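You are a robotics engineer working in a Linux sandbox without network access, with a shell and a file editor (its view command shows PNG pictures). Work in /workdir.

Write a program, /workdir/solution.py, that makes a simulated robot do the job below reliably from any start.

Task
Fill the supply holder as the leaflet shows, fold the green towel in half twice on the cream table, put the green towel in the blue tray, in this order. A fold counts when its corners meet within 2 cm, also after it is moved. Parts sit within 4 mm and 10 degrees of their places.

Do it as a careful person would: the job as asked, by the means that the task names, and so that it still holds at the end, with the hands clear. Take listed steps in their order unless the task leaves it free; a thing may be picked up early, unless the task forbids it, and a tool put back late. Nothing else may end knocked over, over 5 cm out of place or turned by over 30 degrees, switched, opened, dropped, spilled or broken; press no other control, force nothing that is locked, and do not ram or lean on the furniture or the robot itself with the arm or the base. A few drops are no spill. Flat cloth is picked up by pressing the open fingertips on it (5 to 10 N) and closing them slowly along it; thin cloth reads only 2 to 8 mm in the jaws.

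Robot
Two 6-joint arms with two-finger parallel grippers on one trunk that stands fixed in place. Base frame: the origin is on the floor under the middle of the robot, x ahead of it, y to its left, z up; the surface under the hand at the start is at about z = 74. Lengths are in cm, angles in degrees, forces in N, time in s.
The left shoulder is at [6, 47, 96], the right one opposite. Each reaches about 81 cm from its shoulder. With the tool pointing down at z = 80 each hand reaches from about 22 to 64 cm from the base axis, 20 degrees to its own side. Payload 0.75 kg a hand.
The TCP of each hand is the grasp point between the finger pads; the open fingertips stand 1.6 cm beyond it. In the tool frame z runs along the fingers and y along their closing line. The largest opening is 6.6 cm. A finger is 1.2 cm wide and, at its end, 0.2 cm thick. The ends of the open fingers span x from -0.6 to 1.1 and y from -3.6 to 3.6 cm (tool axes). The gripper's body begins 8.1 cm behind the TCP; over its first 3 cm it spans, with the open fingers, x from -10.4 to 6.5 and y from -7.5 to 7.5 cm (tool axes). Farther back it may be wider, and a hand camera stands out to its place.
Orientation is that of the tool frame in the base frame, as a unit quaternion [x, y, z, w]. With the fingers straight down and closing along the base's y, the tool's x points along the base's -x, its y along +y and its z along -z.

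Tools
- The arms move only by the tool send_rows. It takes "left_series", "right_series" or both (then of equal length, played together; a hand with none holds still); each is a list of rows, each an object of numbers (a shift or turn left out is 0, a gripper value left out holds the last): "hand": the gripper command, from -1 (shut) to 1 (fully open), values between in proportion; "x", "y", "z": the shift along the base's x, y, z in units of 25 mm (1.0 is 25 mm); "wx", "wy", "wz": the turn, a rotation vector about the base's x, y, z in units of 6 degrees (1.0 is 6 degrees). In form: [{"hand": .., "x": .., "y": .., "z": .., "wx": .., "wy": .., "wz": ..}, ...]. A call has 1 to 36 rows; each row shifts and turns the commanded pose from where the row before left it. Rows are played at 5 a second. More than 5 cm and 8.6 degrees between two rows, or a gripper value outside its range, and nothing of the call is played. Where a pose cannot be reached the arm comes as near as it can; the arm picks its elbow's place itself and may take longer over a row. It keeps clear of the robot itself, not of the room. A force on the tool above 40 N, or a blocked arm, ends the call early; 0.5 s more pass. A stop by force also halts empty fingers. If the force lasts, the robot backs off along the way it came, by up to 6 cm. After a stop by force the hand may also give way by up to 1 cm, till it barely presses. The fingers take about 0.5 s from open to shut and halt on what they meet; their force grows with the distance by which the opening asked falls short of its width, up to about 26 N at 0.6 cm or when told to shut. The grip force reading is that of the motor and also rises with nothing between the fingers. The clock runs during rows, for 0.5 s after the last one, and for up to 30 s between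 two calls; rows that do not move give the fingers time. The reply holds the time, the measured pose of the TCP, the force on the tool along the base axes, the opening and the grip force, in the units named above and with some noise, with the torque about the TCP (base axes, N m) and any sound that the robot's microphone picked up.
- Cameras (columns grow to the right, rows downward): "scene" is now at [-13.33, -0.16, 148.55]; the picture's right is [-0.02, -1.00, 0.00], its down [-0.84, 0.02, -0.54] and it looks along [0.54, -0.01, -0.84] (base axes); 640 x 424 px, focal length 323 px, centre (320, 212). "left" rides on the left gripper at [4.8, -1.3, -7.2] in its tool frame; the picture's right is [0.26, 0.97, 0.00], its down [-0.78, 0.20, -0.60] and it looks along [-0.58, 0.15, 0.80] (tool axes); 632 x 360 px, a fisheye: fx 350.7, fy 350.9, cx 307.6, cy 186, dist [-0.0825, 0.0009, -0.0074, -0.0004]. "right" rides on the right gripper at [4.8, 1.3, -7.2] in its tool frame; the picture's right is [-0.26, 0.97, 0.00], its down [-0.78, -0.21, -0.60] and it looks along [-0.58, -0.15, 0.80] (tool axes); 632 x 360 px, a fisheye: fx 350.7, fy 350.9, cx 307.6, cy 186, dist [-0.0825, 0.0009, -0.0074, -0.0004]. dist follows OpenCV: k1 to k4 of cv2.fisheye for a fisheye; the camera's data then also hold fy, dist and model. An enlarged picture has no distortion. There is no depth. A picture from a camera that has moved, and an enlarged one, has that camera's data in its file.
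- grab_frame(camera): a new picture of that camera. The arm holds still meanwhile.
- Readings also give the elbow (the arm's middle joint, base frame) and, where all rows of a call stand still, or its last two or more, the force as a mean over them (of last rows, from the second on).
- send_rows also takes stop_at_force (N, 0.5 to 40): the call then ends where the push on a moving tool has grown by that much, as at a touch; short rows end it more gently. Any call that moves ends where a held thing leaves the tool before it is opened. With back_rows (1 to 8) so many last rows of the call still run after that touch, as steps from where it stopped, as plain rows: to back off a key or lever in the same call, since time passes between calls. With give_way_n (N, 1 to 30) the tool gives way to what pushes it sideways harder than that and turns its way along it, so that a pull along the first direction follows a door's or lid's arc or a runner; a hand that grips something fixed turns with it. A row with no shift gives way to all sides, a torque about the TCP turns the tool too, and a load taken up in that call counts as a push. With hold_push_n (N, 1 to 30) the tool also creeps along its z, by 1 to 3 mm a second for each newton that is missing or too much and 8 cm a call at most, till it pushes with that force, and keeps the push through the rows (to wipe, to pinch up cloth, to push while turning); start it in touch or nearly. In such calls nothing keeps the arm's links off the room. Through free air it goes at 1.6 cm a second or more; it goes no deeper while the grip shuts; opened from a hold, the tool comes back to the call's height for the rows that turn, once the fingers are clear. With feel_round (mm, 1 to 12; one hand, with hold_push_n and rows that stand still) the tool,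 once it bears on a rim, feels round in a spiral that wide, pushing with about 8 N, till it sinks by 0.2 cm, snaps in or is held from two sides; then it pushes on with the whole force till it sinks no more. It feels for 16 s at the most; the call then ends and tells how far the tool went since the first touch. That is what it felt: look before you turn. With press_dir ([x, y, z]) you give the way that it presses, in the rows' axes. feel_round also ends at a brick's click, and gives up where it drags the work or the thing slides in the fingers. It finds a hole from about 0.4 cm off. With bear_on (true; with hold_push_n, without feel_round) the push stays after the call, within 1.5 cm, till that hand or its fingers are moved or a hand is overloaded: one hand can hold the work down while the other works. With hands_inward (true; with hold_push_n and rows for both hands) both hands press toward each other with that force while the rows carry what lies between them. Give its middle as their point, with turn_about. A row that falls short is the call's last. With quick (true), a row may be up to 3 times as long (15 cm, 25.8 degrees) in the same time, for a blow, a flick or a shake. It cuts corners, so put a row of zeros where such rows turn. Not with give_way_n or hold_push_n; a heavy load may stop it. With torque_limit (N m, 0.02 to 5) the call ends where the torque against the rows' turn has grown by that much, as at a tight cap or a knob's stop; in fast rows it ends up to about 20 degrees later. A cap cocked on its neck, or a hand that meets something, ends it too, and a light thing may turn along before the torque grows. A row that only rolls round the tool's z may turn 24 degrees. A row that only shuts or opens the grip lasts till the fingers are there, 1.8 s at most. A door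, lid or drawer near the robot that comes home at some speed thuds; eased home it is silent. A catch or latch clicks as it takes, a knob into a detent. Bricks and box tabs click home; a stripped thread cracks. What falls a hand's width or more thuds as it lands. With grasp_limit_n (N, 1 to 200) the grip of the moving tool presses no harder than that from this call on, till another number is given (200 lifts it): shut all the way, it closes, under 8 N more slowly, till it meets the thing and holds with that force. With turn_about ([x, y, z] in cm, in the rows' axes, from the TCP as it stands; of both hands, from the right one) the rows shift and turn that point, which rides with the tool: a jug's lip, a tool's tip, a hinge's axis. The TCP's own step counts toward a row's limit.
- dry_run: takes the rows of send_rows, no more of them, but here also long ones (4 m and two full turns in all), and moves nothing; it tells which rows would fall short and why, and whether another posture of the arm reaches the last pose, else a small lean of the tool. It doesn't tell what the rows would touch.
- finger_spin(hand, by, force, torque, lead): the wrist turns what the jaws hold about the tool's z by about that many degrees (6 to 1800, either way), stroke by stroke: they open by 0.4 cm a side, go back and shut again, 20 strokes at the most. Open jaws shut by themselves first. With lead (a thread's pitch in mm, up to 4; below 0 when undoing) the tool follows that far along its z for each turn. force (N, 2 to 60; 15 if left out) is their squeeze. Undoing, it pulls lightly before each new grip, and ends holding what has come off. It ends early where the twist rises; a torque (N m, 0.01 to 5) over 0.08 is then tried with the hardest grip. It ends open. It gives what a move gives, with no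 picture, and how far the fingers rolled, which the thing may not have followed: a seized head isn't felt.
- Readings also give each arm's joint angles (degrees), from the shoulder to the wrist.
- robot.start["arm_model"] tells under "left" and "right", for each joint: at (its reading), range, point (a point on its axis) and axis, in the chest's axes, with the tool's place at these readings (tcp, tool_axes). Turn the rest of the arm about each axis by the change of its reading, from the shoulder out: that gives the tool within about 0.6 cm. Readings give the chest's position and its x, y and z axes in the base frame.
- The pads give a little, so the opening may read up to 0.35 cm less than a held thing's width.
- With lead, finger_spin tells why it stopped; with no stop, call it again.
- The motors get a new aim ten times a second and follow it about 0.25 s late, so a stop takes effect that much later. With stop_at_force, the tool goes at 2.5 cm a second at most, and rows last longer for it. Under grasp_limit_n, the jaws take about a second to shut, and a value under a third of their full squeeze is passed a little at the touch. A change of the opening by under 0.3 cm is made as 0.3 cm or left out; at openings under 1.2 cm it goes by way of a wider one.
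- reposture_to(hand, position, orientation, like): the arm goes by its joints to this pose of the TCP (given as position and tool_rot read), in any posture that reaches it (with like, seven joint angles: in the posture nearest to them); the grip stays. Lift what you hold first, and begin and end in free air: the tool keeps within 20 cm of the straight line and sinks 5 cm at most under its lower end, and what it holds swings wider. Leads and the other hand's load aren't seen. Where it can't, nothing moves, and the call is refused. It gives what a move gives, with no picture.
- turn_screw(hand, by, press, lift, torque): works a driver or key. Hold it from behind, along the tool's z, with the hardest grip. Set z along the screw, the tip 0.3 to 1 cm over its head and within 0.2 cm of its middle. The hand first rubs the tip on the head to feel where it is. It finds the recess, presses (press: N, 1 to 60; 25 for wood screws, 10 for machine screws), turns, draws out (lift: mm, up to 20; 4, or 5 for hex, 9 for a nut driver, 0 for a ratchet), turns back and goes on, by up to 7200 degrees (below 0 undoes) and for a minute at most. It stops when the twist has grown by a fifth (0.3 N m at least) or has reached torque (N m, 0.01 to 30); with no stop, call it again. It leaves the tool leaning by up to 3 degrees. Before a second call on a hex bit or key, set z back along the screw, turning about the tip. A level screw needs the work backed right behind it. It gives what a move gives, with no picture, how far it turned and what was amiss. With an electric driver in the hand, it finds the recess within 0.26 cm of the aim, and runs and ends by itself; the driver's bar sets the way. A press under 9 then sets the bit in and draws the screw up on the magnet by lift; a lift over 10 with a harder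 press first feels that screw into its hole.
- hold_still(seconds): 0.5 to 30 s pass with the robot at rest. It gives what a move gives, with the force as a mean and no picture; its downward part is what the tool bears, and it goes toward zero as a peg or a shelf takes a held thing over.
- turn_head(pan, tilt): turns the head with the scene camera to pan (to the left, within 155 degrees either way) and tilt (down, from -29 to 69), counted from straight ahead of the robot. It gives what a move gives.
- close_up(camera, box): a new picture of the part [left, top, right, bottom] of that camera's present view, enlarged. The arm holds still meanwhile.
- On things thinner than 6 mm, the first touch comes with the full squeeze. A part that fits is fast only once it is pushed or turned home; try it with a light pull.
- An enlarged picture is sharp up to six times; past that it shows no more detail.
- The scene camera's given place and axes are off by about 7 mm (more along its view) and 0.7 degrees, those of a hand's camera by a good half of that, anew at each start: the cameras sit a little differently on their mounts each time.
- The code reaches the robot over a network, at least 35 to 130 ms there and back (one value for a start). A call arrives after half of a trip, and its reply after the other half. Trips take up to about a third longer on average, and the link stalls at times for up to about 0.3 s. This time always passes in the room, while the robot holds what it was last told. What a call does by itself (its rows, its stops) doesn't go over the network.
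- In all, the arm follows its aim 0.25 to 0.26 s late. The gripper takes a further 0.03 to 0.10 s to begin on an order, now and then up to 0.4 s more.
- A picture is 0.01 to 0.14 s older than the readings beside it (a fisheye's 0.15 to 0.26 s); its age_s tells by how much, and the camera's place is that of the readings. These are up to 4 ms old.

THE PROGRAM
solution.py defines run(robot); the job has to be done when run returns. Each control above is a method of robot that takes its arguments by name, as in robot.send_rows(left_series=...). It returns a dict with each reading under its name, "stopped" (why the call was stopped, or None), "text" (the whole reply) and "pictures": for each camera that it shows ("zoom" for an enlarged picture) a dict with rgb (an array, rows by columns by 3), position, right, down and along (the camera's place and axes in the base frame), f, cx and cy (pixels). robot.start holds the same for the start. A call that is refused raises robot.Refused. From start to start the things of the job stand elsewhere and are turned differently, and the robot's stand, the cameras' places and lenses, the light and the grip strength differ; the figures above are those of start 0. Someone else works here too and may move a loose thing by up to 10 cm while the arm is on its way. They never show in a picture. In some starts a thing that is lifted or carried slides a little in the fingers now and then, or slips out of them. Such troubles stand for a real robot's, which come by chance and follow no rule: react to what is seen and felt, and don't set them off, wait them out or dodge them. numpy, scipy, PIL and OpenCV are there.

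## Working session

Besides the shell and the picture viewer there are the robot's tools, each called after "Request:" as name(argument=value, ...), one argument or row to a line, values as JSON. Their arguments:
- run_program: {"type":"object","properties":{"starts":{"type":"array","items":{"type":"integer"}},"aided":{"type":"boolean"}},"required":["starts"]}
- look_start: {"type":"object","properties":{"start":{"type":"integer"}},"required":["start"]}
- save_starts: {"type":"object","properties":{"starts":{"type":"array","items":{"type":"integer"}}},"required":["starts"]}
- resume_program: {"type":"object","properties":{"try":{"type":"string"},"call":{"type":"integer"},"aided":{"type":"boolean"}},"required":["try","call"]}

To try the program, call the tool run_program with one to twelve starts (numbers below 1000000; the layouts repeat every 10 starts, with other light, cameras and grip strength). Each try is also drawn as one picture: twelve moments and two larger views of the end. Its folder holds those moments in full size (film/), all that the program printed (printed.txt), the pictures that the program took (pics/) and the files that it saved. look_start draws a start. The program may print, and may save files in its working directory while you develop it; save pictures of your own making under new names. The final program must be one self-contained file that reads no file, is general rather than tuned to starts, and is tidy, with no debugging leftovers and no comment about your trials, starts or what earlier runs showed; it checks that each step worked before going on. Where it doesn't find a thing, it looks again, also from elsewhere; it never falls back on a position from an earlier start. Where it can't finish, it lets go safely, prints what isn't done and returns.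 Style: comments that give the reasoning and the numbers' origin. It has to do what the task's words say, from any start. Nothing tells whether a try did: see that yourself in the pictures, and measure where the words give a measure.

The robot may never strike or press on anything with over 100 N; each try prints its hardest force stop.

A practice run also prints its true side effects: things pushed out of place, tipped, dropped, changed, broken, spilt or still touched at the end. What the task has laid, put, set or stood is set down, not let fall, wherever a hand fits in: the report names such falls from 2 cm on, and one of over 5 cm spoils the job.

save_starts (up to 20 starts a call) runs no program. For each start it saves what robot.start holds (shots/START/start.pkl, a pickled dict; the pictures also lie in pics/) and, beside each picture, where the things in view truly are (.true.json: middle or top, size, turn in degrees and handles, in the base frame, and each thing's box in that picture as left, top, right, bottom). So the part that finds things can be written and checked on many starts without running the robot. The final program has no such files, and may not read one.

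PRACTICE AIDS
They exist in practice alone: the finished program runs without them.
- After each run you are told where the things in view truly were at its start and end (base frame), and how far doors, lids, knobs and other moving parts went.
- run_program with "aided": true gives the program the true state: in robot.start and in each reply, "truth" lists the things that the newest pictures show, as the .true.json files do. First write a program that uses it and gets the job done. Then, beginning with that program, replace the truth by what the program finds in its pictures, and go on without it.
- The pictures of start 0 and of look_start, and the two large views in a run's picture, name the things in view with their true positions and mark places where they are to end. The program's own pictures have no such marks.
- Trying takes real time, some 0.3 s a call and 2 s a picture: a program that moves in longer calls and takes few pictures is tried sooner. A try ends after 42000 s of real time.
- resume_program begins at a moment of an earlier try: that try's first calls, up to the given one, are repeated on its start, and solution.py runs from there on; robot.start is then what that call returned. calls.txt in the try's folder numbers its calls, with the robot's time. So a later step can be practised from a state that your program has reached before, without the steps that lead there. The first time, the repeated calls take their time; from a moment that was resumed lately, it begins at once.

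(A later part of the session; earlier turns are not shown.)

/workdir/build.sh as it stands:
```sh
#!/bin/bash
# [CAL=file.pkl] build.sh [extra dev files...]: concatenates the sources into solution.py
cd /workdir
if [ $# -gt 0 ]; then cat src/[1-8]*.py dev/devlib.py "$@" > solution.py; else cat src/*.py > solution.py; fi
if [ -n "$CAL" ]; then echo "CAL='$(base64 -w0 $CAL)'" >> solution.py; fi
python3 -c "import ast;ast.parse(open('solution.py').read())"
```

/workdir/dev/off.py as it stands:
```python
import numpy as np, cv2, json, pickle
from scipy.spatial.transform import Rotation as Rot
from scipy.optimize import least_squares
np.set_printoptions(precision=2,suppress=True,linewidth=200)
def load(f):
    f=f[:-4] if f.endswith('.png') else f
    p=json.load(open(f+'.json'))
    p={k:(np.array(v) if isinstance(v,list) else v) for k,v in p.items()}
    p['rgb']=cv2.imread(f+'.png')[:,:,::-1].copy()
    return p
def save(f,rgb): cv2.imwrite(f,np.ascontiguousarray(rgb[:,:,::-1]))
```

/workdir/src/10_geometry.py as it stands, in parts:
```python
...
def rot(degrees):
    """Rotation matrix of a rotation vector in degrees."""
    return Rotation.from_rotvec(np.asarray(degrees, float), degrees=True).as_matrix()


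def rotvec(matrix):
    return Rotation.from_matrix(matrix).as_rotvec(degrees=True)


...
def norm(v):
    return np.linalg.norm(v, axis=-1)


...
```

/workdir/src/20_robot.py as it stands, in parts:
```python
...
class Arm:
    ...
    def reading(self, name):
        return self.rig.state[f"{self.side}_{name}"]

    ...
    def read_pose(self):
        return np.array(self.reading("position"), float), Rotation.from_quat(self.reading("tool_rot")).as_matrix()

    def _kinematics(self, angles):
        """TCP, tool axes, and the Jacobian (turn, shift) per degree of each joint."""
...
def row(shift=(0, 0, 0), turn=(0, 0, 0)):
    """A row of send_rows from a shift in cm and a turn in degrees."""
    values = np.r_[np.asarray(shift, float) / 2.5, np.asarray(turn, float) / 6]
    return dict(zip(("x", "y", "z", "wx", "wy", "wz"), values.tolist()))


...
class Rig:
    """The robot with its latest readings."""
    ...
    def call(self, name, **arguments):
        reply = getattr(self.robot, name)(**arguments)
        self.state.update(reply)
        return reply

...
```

View /workdir/pics/a.png

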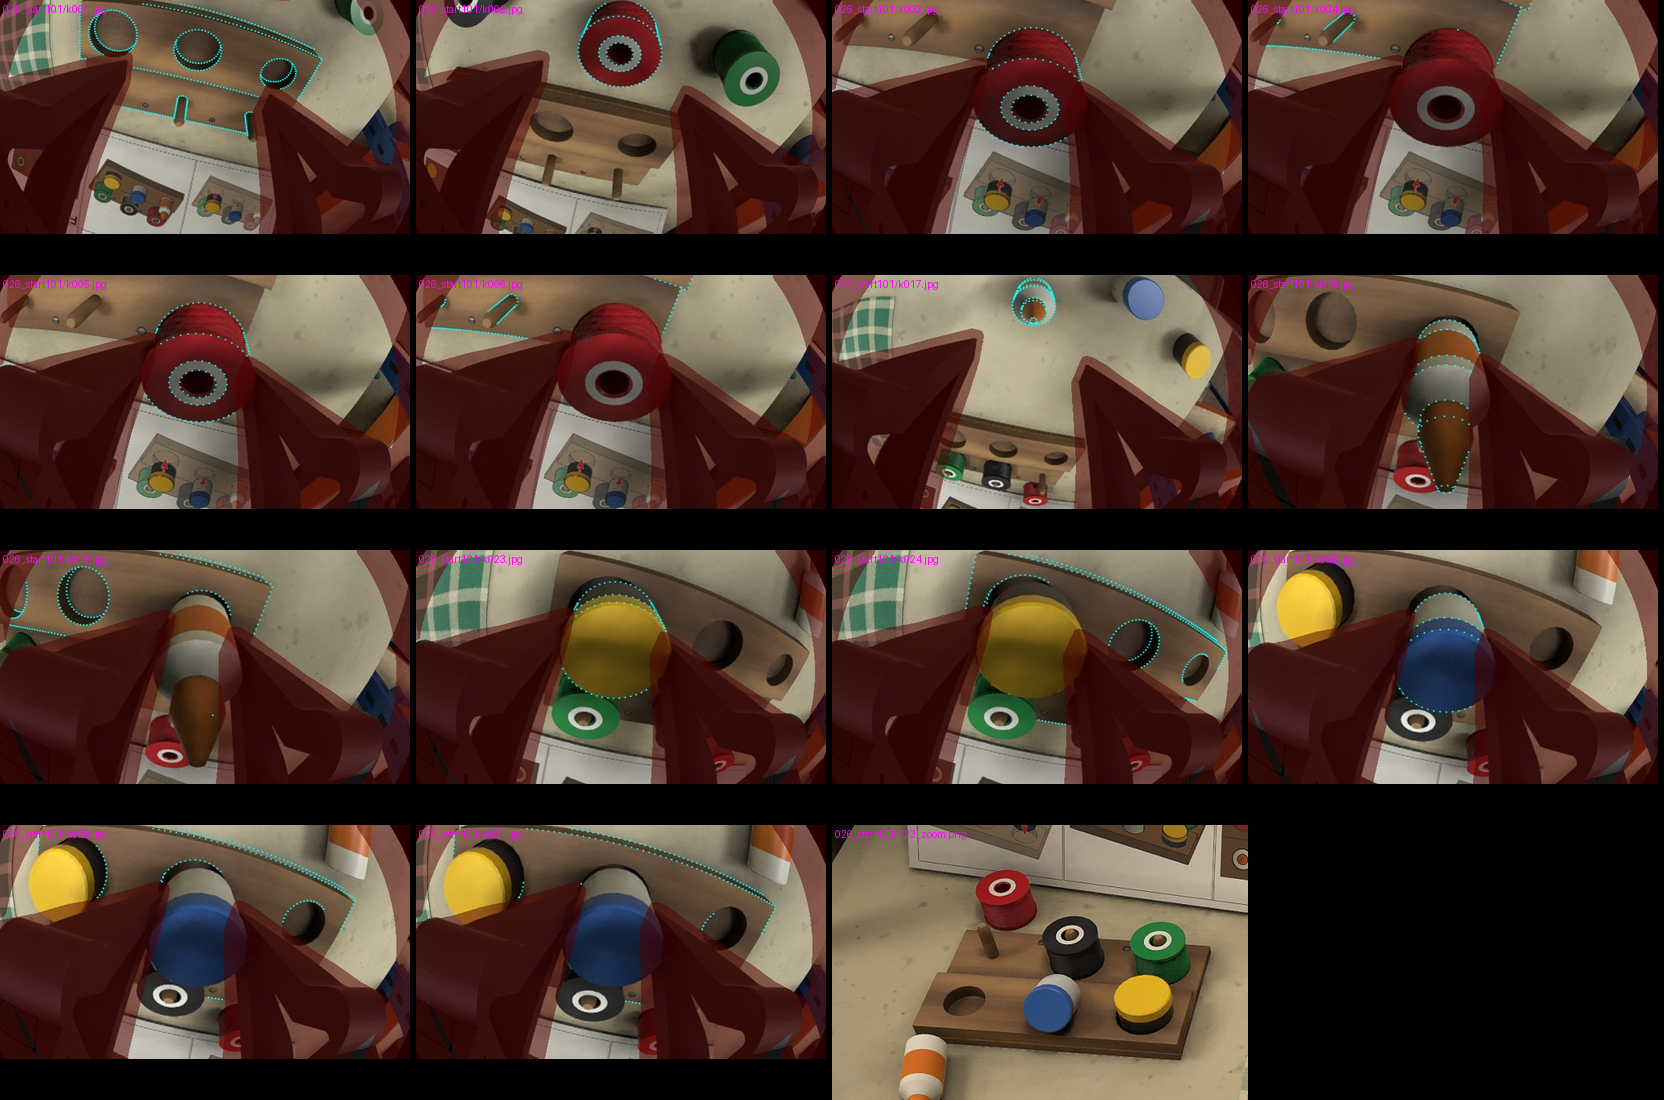

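```bash
cd /workdir; cat > dev/exp19.py <<'E'
def run(robot):
    rig=Rig(robot); A=rig.left; D=[]; cmd=[*A.read_pose()]
    def rec(tag): D.append((tag,rig.state['t'],cmd[0].copy(),cmd[1].copy(),*A.read_pose(),A.reading('force'),A.reading('joint angles')))
    def send(steps,tag):
        for s,w in steps: cmd[0]=cmd[0]+s; cmd[1]=rot(w)@cmd[1]
        A.send([row(s,w) for s,w in steps]); rec(tag)
    def hold(n,s=0.5):
        for _ in range(n): rig.call('hold_still',seconds=s); rec('h')
    Z=np.zeros(3)
    send([((np.array([54,36,90])-cmd[0])/8,np.array([0,-10/8,0]))]*8,'go'); hold(4); hold(1,2)
    send([(np.array([0,0,-1.]),Z)]*3,'down'); hold(3)
    for ax in (1,0,2):
        e=np.eye(3)[ax]
        for s in (.3,.3,.3,-.3,-.3,-.3,-.3,-.3,.3,.3):
            send([(e*s,Z)],f'{ax}{s:+}'); hold(1)
        hold(1,2)
    _pickle.dump(D,open('data.pkl','wb'))
E
./build.sh dev/exp19.py
```

```text
(no output)
```

Request:
run_program(
  starts=[101],
  aided=true,
)

```text
start 101: the program ran to its end; ended at 74 s after 73 calls; force stops 0; side effects: none; picture: runs/027_start101/film.png
truly, at the start (base frame, cm): green wire spool middle [42.2, 47.9, 75.5], turned -106.0 degrees; red wire spool middle [43.5, 39.5, 75.5], turned 169.0 degrees; black wire spool middle [41.1, 29.8, 75.5], turned 156.0 degrees; glue bottle middle [32.7, 34.9, 77.9], turned -107.0 degrees; blue fuse jar middle [29.2, 43.0, 76.1], turned 176.0 degrees; yellow grease pot middle [32.2, 53.2, 75.6], turned 138.0 degrees; green towel middle [50.4, 0.6, 74.1], its own corners [[35.0, 20.6, 74.1], [37.2, -19.4, 74.1], [64.9, -19.0, 74.1], [62.7, 21.1, 74.1]], 100% lying open; cream table top [60.0, 1.5, 74.0], turned -90.0 degrees; towel tray top [45.0, -33.0, 74.4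], turned -90.0 degrees; leaflet middle [76.0, 32.2, 87.3], turned -95.0 degrees; blue tray middle [45.0, -33.0, 75.7], turned -90.0 degrees
truly, at the end (base frame, cm): green wire spool middle [42.2, 47.9, 75.5], turned -106.0 degrees; red wire spool middle [43.5, 39.5, 75.5], turned 169.0 degrees; black wire spool middle [41.1, 29.8, 75.5], turned 156.0 degrees; glue bottle middle [32.7, 34.9, 77.9], turned -107.0 degrees; blue fuse jar middle [29.2, 43.0, 76.1], turned 176.0 degrees; yellow grease pot middle [32.2, 53.2, 75.6], turned 138.0 degrees; green towel middle [50.4, 0.6, 74.1], its own corners [[35.0, 20.6, 74.1], [37.2, -19.4, 74.1], [64.9, -19.0, 74.1], [62.7, 21.1, 74.1]], 100% lying open; cream table top [60.0, 1.5, 74.0], turned -90.0 degrees; towel tray top [45.0, -33.0, 74.4], turned -90.0 degrees; leaflet middle [76.0, 32.2, 87.3], turned -95.0 degrees; blue tray middle [45.0, -33.0, 75.7], turned -90.0 degrees
```

```bash
cd /workdir; cat > dev/joints.py <<'E'
exec(open('/workdir/dev/lib.py').read())
class Rb: start=pickle.load(open('/workdir/shots/1/start.pkl','rb'))
rig=Rig(Rb); A=rig.left
def ik(pos,axes,ang):
    ang=np.array(ang,float)
    for _ in range(30):
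        tcp,tl,J=A._kinematics(ang); miss=np.r_[rotvec(axes@tl.T),pos-tcp]
        if norm(miss)<1e-4: break
        ang[A.JOINTS]+=np.linalg.solve(J,miss)
    return ang[A.JOINTS]
if __name__=='__main__':
    D=pickle.load(open(sys.argv[1]+'/data.pkl','rb')); q0=ik(*D[0][2:4],D[0][-1])
    for tag,t,cp,cR,p,R,F,ang in D:
        qc,q=ik(cp,cR,ang),ik(p,R,ang)
        print(f'{tag:6}{t:5.1f}',p-cp,(qc-q0)[:4],(q-q0)[:4],'lag',qc-q)
E
python3 dev/joints.py runs/027_start101
```

```text
go      2.1 [-0.72 -0.13 -0.28] [0. 0. 0. 0.] [ 0.27 -0.75  1.77  0.23] lag [-0.27  0.75 -1.77 -0.23  0.58  0.06]
h       3.2 [-0.57 -0.14 -0.29] [-0.  0. -0. -0.] [ 0.26 -0.61  1.58  0.16] lag [-0.26  0.61 -1.58 -0.16  0.75  0.04]
h       4.2 [-0.55 -0.13 -0.28] [-0.  0. -0. -0.] [ 0.24 -0.59  1.52  0.17] lag [-0.24  0.59 -1.52 -0.17  0.71  0.06]
h       5.3 [-0.53 -0.13 -0.27] [-0.  0. -0. -0.] [ 0.23 -0.56  1.45  0.17] lag [-0.23  0.56 -1.45 -0.17  0.68  0.07]
h       6.3 [-0.53 -0.11 -0.28] [-0.  0. -0. -0.] [ 0.21 -0.56  1.47  0.17] lag [-0.21  0.56 -1.47 -0.17  0.7   0.09]
h       8.8 [-0.49 -0.1  -0.26] [-0.  0. -0. -0.] [ 0.19 -0.57  1.47  0.14] lag [-0.19  0.57 -1.47 -0.14  0.79  0.09]
down   10.0 [-0.02 -0.23  0.27] [-0.    2.3   2.37 -0.15] [ 0.23  1.81  2.7  -0.05] lag [-0.23  0.49 -0.34 -0.1   0.43  0.19]
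h      11.0 [-0.05 -0.22  0.2 ] [-0.    2.3   2.37 -0.15] [ 0.22  1.81  2.85 -0.05] lag [-0.22  0.49 -0.48 -0.09  0.58  0.19]
h      12.1 [-0.07 -0.21  0.18] [-0.    2.3   2.37 -0.15] [ 0.22  1.79  2.92 -0.05] lag [-0.22  0.51 -0.56 -0.09  0.64  0.19]
h      13.1 [-0.08 -0.2   0.15] [-0.    2.3   2.37 -0.15] [ 0.2   1.86  2.86 -0.01] lag [-0.2   0.45 -0.5  -0.13  0.53  0.23]
1+0.3  13.8 [-0.13 -0.23 -0.  ] [-0.36  2.18  2.58 -0.09] [-0.07  1.87  3.15 -0.09] lag [-0.29  0.31 -0.57  0.01  0.59 -0.17]
h      14.9 [-0.14 -0.21 -0.02] [-0.36  2.18  2.58 -0.09] [-0.09  1.86  3.21 -0.09] lag [-0.27  0.32 -0.63  0.    0.64 -0.15]
1+0.3  15.6 [-0.1  -0.18 -0.05] [-0.72  2.06  2.79 -0.02] [-0.51  1.88  3.23  0.02] lag [-0.21  0.18 -0.44 -0.05  0.48 -0.06]
h      16.7 [-0.11 -0.17 -0.07] [-0.72  2.06  2.79 -0.02] [-0.52  1.87  3.28  0.02] lag [-0.2   0.19 -0.49 -0.05  0.53 -0.05]
1+0.3  17.4 [-0.06 -0.17 -0.12] [-1.09  1.94  2.99  0.04] [-0.9   1.88  3.37  0.09] lag [-0.19  0.06 -0.39 -0.05  0.55 -0.03]
h      18.4 [-0.08 -0.16 -0.14] [-1.09  1.94  2.99  0.04] [-0.91  1.86  3.45  0.09] lag [-0.18  0.08 -0.46 -0.05  0.61 -0.03]
1-0.3  19.2 [-0.09  0.14 -0.15] [-0.72  2.06  2.79 -0.02] [-0.9   1.85  3.48  0.09] lag [ 0.18  0.21 -0.7  -0.11  0.73  0.36]
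h      20.2 [-0.09  0.14 -0.16] [-0.72  2.06  2.79 -0.02] [-0.9   1.86  3.49  0.09] lag [ 0.18  0.2  -0.7  -0.11  0.75  0.36]
1-0.3  21.0 [-0.1   0.39 -0.18] [-0.36  2.18  2.58 -0.09] [-0.84  1.88  3.5   0.07] lag [ 0.48  0.3  -0.92 -0.16  0.87  0.67]
h      22.0 [-0.11  0.36 -0.19] [-0.36  2.18  2.58 -0.09] [-0.81  1.94  3.4   0.1 ] lag [ 0.45  0.24 -0.82 -0.19  0.72  0.67]
1-0.3  22.7 [-0.21  0.37 -0.18] [-0.    2.3   2.37 -0.15] [-0.43  1.89  3.48  0.02] lag [ 0.43  0.42 -1.11 -0.17  0.83  0.51]
h      23.8 [-0.21  0.36 -0.19] [-0.    2.3   2.37 -0.15] [-0.42  1.9   3.48  0.02] lag [ 0.42  0.41 -1.11 -0.17  0.84  0.5 ]
1-0.3  24.5 [-0.31  0.35 -0.19] [ 0.36  2.43  2.15 -0.21] [-0.01  1.86  3.55 -0.04] lag [ 0.37  0.58 -1.4  -0.16  0.97  0.56]
h      25.6 [-0.31  0.34 -0.18] [ 0.36  2.43  2.15 -0.21] [-0.    1.85  3.54 -0.04] lag [ 0.36  0.58 -1.39 -0.16  0.95  0.55]
1-0.3  26.3 [-0.43  0.35 -0.33] [ 0.72  2.56  1.93 -0.27] [ 0.36  2.02  3.54 -0.04] lag [ 0.36  0.54 -1.61 -0.23  0.99  0.57]
h      27.3 [-0.43  0.34 -0.32] [ 0.72  2.56  1.93 -0.27] [ 0.37  2.02  3.52 -0.04] lag [ 0.35  0.54 -1.6  -0.22  0.97  0.56]
1+0.3  28.1 [-0.42  0.04 -0.31] [ 0.36  2.43  2.15 -0.21] [ 0.37  2.03  3.49 -0.04] lag [-0.01  0.41 -1.34 -0.17  0.84  0.18]
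h      29.1 [-0.4   0.04 -0.31] [ 0.36  2.43  2.15 -0.21] [ 0.36  2.06  3.43 -0.04] lag [-0.    0.37 -1.28 -0.17  0.81  0.19]
1+0.3  29.9 [-0.36 -0.14 -0.28] [-0.    2.3   2.37 -0.15] [ 0.22  1.99  3.5  -0.05] lag [-0.22  0.32 -1.13 -0.1   0.82 -0.06]
h      30.9 [-0.36 -0.13 -0.28] [-0.    2.3   2.37 -0.15] [ 0.21  1.98  3.51 -0.05] lag [-0.21  0.32 -1.14 -0.1   0.83 -0.05]
h      33.4 [-0.34 -0.11 -0.29] [-0.    2.3   2.37 -0.15] [ 0.18  2.02  3.47 -0.04] lag [-0.18  0.29 -1.1  -0.1   0.82 -0.01]
0+0.3  34.2 [-0.56 -0.04 -0.28] [-0.09  2.81  1.5  -0.12] [ 0.1   2.19  3.14 -0.12] lag [-0.19  0.62 -1.64  0.    0.89 -0.09]
h      35.2 [-0.54 -0.04 -0.27] [-0.09  2.81  1.5  -0.12] [ 0.1   2.22  3.08 -0.12] lag [-0.19  0.6  -1.58  0.    0.85 -0.08]
0+0.3  36.0 [-0.56 -0.09 -0.32] [-0.18  3.32  0.62 -0.09] [ 0.07  2.75  2.27 -0.11] lag [-0.25  0.57 -1.65  0.01  0.94 -0.16]
h      37.0 [-0.49 -0.07 -0.25] [-0.18  3.32  0.62 -0.09] [ 0.03  2.8   2.04 -0.09] lag [-0.21  0.52 -1.42  0.    0.76 -0.1 ]
0+0.3  37.7 [-0.58 -0.14 -0.32] [-0.26  3.84 -0.27 -0.06] [ 0.05  3.24  1.42 -0.08] lag [-0.31  0.6  -1.69  0.02  0.96 -0.1 ]
h      38.8 [-0.56 -0.14 -0.31] [-0.26  3.84 -0.27 -0.06] [ 0.04  3.27  1.36 -0.09] lag [-0.31  0.57 -1.62  0.02  0.91 -0.22]
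0-0.3  39.5 [-0.19 -0.14 -0.3 ] [-0.18  3.32  0.62 -0.09] [ 0.04  3.31  1.26 -0.12] lag [-0.21  0.01 -0.64  0.03  0.61 -0.11]
h      40.5 [-0.18 -0.14 -0.31] [-0.18  3.32  0.62 -0.09] [ 0.04  3.28  1.36 -0.16] lag [-0.22  0.04 -0.74  0.07  0.78 -0.14]
0-0.3  41.3 [-0.14 -0.06 -0.63] [-0.09  2.81  1.5  -0.12] [-0.01  3.26  2.03 -0.05] lag [-0.08 -0.45 -0.53 -0.06  0.75  0.18]
h      42.3 [-0.15 -0.05 -0.64] [-0.09  2.81  1.5  -0.12] [-0.02  3.25  2.08 -0.05] lag [-0.07 -0.44 -0.58 -0.07  0.78  0.19]
0-0.3  43.1 [-0.19  0.03 -1.03] [-0.    2.3   2.37 -0.15] [-0.02  3.24  2.87 -0.07] lag [ 0.02 -0.94 -0.5  -0.08  0.73  0.27]
h      44.1 [-0.21  0.03 -1.03] [-0.    2.3   2.37 -0.15] [-0.01  3.21  2.92 -0.07] lag [ 0.01 -0.91 -0.56 -0.07  0.76  0.26]
0-0.3  44.8 [-0.17  0.08 -1.04] [ 0.09  1.8   3.23 -0.18] [ 0.01  2.77  3.71 -0.09] lag [ 0.08 -0.97 -0.48 -0.09  0.75  0.34]
h      45.9 [-0.18  0.08 -1.04] [ 0.09  1.8   3.23 -0.18] [ 0.01  2.75  3.74 -0.09] lag [ 0.08 -0.95 -0.51 -0.09  0.76  0.34]
0-0.3  46.6 [-0.21  0.17 -1.08] [ 0.18  1.3   4.08 -0.2 ] [ 0.    2.21  4.76 -0.1 ] lag [ 0.18 -0.91 -0.68 -0.1   0.89  0.44]
h      47.6 [-0.23  0.17 -1.08] [ 0.18  1.3   4.08 -0.2 ] [ 0.01  2.18  4.82 -0.11] lag [ 0.17 -0.88 -0.74 -0.1   0.92  0.43]
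0+0.3  48.4 [-0.61  0.19 -1.05] [ 0.09  1.8   3.23 -0.18] [ 0.02  2.21  4.66 -0.12] lag [ 0.07 -0.41 -1.43 -0.05  0.77  0.3 ]
h      49.4 [-0.58  0.18 -1.01] [ 0.09  1.8   3.23 -0.18] [ 0.03  2.17  4.66 -0.16] lag [ 0.06 -0.37 -1.43 -0.01  0.84  0.26]
0+0.3  50.2 [-0.55  0.09 -0.65] [-0.    2.3   2.37 -0.15] [-0.    2.15  3.96 -0.01] lag [ 0.    0.15 -1.59 -0.14  0.99  0.28]
h      51.2 [-0.52  0.08 -0.61] [-0.    2.3   2.37 -0.15] [-0.    2.17  3.84 -0.01] lag [ 0.    0.13 -1.47 -0.14  0.89  0.28]
h      53.8 [-0.44  0.12 -0.57] [-0.    2.3   2.37 -0.15] [-0.06  2.19  3.73 -0.03] lag [ 0.06  0.11 -1.36 -0.12  0.91  0.33]
2+0.3  54.5 [-0.54  0.11 -0.81] [-0.    2.06  2.16 -0.13] [-0.02  2.24  3.47 -0.03] lag [ 0.02 -0.19 -1.31 -0.11  0.67  0.17]
h      55.5 [-0.53  0.11 -0.79] [-0.    2.06  2.16 -0.13] [-0.02  2.24  3.42 -0.02] lag [ 0.02 -0.19 -1.27 -0.11  0.63  0.17]
2+0.3  56.3 [-0.65  0.11 -1.06] [-0.    1.81  1.94 -0.12] [ 0.04  2.16  3.49 -0.09] lag [-0.04 -0.35 -1.54 -0.02  0.81  0.06]
h      57.3 [-0.62  0.11 -1.02] [-0.    1.81  1.94 -0.12] [ 0.04  2.11  3.49 -0.13] lag [-0.04 -0.3  -1.55  0.01  0.88  0.03]
2+0.3  58.0 [-0.65  0.14 -1.26] [-0.    1.57  1.72 -0.1 ] [-0.01  2.12  3.33 -0.04] lag [ 0.01 -0.55 -1.6  -0.06  0.97  0.11]
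h      59.1 [-0.59  0.13 -1.15] [-0.    1.57  1.72 -0.1 ] [-0.    2.07  3.19 -0.07] lag [ 0.   -0.5  -1.47 -0.03  0.89  0.1 ]
2-0.3  59.8 [-0.49  0.1  -0.83] [-0.    1.81  1.94 -0.12] [ 0.03  2.11  3.1  -0.15] lag [-0.03 -0.3  -1.16  0.03  0.6   0.05]
h      60.9 [-0.47  0.1  -0.81] [-0.    1.81  1.94 -0.12] [-0.01  2.04  3.18 -0.05] lag [ 0.01 -0.23 -1.24 -0.07  0.77  0.14]
2-0.3  61.6 [-0.36  0.06 -0.49] [-0.    2.06  2.16 -0.13] [ 0.03  2.1   3.06 -0.13] lag [-0.03 -0.05 -0.9  -0.    0.46  0.09]
h      62.6 [-0.36  0.06 -0.49] [-0.    2.06  2.16 -0.13] [ 0.03  2.1   3.06 -0.13] lag [-0.03 -0.05 -0.9  -0.    0.46  0.09]
2-0.3  63.4 [-0.2   0.03 -0.17] [-0.    2.3   2.37 -0.15] [ 0.01  2.11  3.06 -0.14] lag [-0.01  0.2  -0.7  -0.01  0.48  0.12]
h      64.4 [-0.19  0.03 -0.17] [-0.    2.3   2.37 -0.15] [-0.04  2.11  3.06  0.01] lag [ 0.04  0.2  -0.69 -0.15  0.51  0.24]
2-0.3  65.2 [-0.04 -0.03  0.13] [-0.    2.56  2.57 -0.16] [-0.02  2.12  3.09 -0.  ] lag [ 0.02  0.43 -0.52 -0.16  0.57  0.34]
h      66.2 [-0.05 -0.02  0.11] [-0.    2.56  2.57 -0.16] [-0.02  2.12  3.14 -0.  ] lag [ 0.02  0.44 -0.57 -0.16  0.62  0.35]
2-0.3  66.9 [-0.05 -0.01  0.31] [-0.    2.81  2.77 -0.18] [-0.01  2.08  3.44 -0.1 ] lag [ 0.01  0.73 -0.67 -0.08  0.65  0.18]
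h      68.0 [-0.07 -0.01  0.28] [-0.    2.81  2.77 -0.18] [-0.02  2.13  3.4  -0.06] lag [ 0.02  0.68 -0.63 -0.12  0.55  0.21]
2+0.3  68.7 [-0.14  0.02 -0.06] [-0.    2.56  2.57 -0.16] [-0.06  2.16  3.42  0.03] lag [ 0.06  0.4  -0.85 -0.19  0.83  0.39]
h      69.8 [-0.15  0.03 -0.08] [-0.    2.56  2.57 -0.16] [-0.07  2.16  3.47  0.03] lag [ 0.07  0.4  -0.9  -0.19  0.88  0.4 ]
2+0.3  70.5 [-0.28  0.07 -0.39] [-0.    2.3   2.37 -0.15] [-0.06  2.13  3.5  -0.01] lag [ 0.06  0.18 -1.13 -0.14  0.97  0.23]
h      71.5 [-0.29  0.07 -0.39] [-0.    2.3   2.37 -0.15] [-0.06  2.11  3.52 -0.01] lag [ 0.06  0.19 -1.16 -0.14  0.98  0.23]
h      74.1 [-0.28  0.07 -0.39] [-0.    2.3   2.37 -0.15] [-0.06  2.13  3.5  -0.01] lag [ 0.06  0.18 -1.13 -0.14  0.97  0.23]
```

```bash
cd /workdir; ls; wc -l src/* dev/*; cat build.sh
```

```text
build.sh
dev
mont.py
pics
runs
shots
solution.py
src
start0
   131 src/10_geometry.py
   301 src/15_things.py
   238 src/20_robot.py
    92 src/30_calib.py
   195 src/40_survey.py
   145 src/50_fill.py
    25 dev/005_start0.pkl
    24 dev/005_start13.pkl
    12 dev/005_start25.pkl
    40 dev/base0.py
   137 dev/devlib.py
    59 dev/exp1.py
    27 dev/exp10.py
    18 dev/exp11.py
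    18 dev/exp12.py
    16 dev/exp13.py
     7 dev/exp14.py
    11 dev/exp15.py
    24 dev/exp16.py
     5 dev/exp17.py
    16 dev/exp18.py
    17 dev/exp19.py
    26 dev/exp2.py
    25 dev/exp3.py
    15 dev/exp4.py
    22 dev/exp5.py
    19 dev/exp6.py
    19 dev/exp7.py
    17 dev/exp8.py
    17 dev/exp9.py
   104 dev/fit_holder.py
    45 dev/fit_parts.py
    29 dev/ik.py
    35 dev/jfit.py
    15 dev/joints.py
    20 dev/lib.py
     3 dev/mk.sh
    11 dev/off.py
     5 dev/show.sh
    16 dev/t_parts.py
     9 dev/t_survey.py
    52 dev/towel_align.py
  2062 total
#!/bin/bash
# [CAL=file.pkl] build.sh [extra dev files...]: concatenates the sources into solution.py
cd /workdir
if [ $# -gt 0 ]; then cat src/[1-8]*.py dev/devlib.py "$@" > solution.py; else cat src/*.py > solution.py; fi
if [ -n "$CAL" ]; then echo "CAL='$(base64 -w0 $CAL)'" >> solution.py; fi
python3 -c "import ast;ast.parse(open('solution.py').read())"
```

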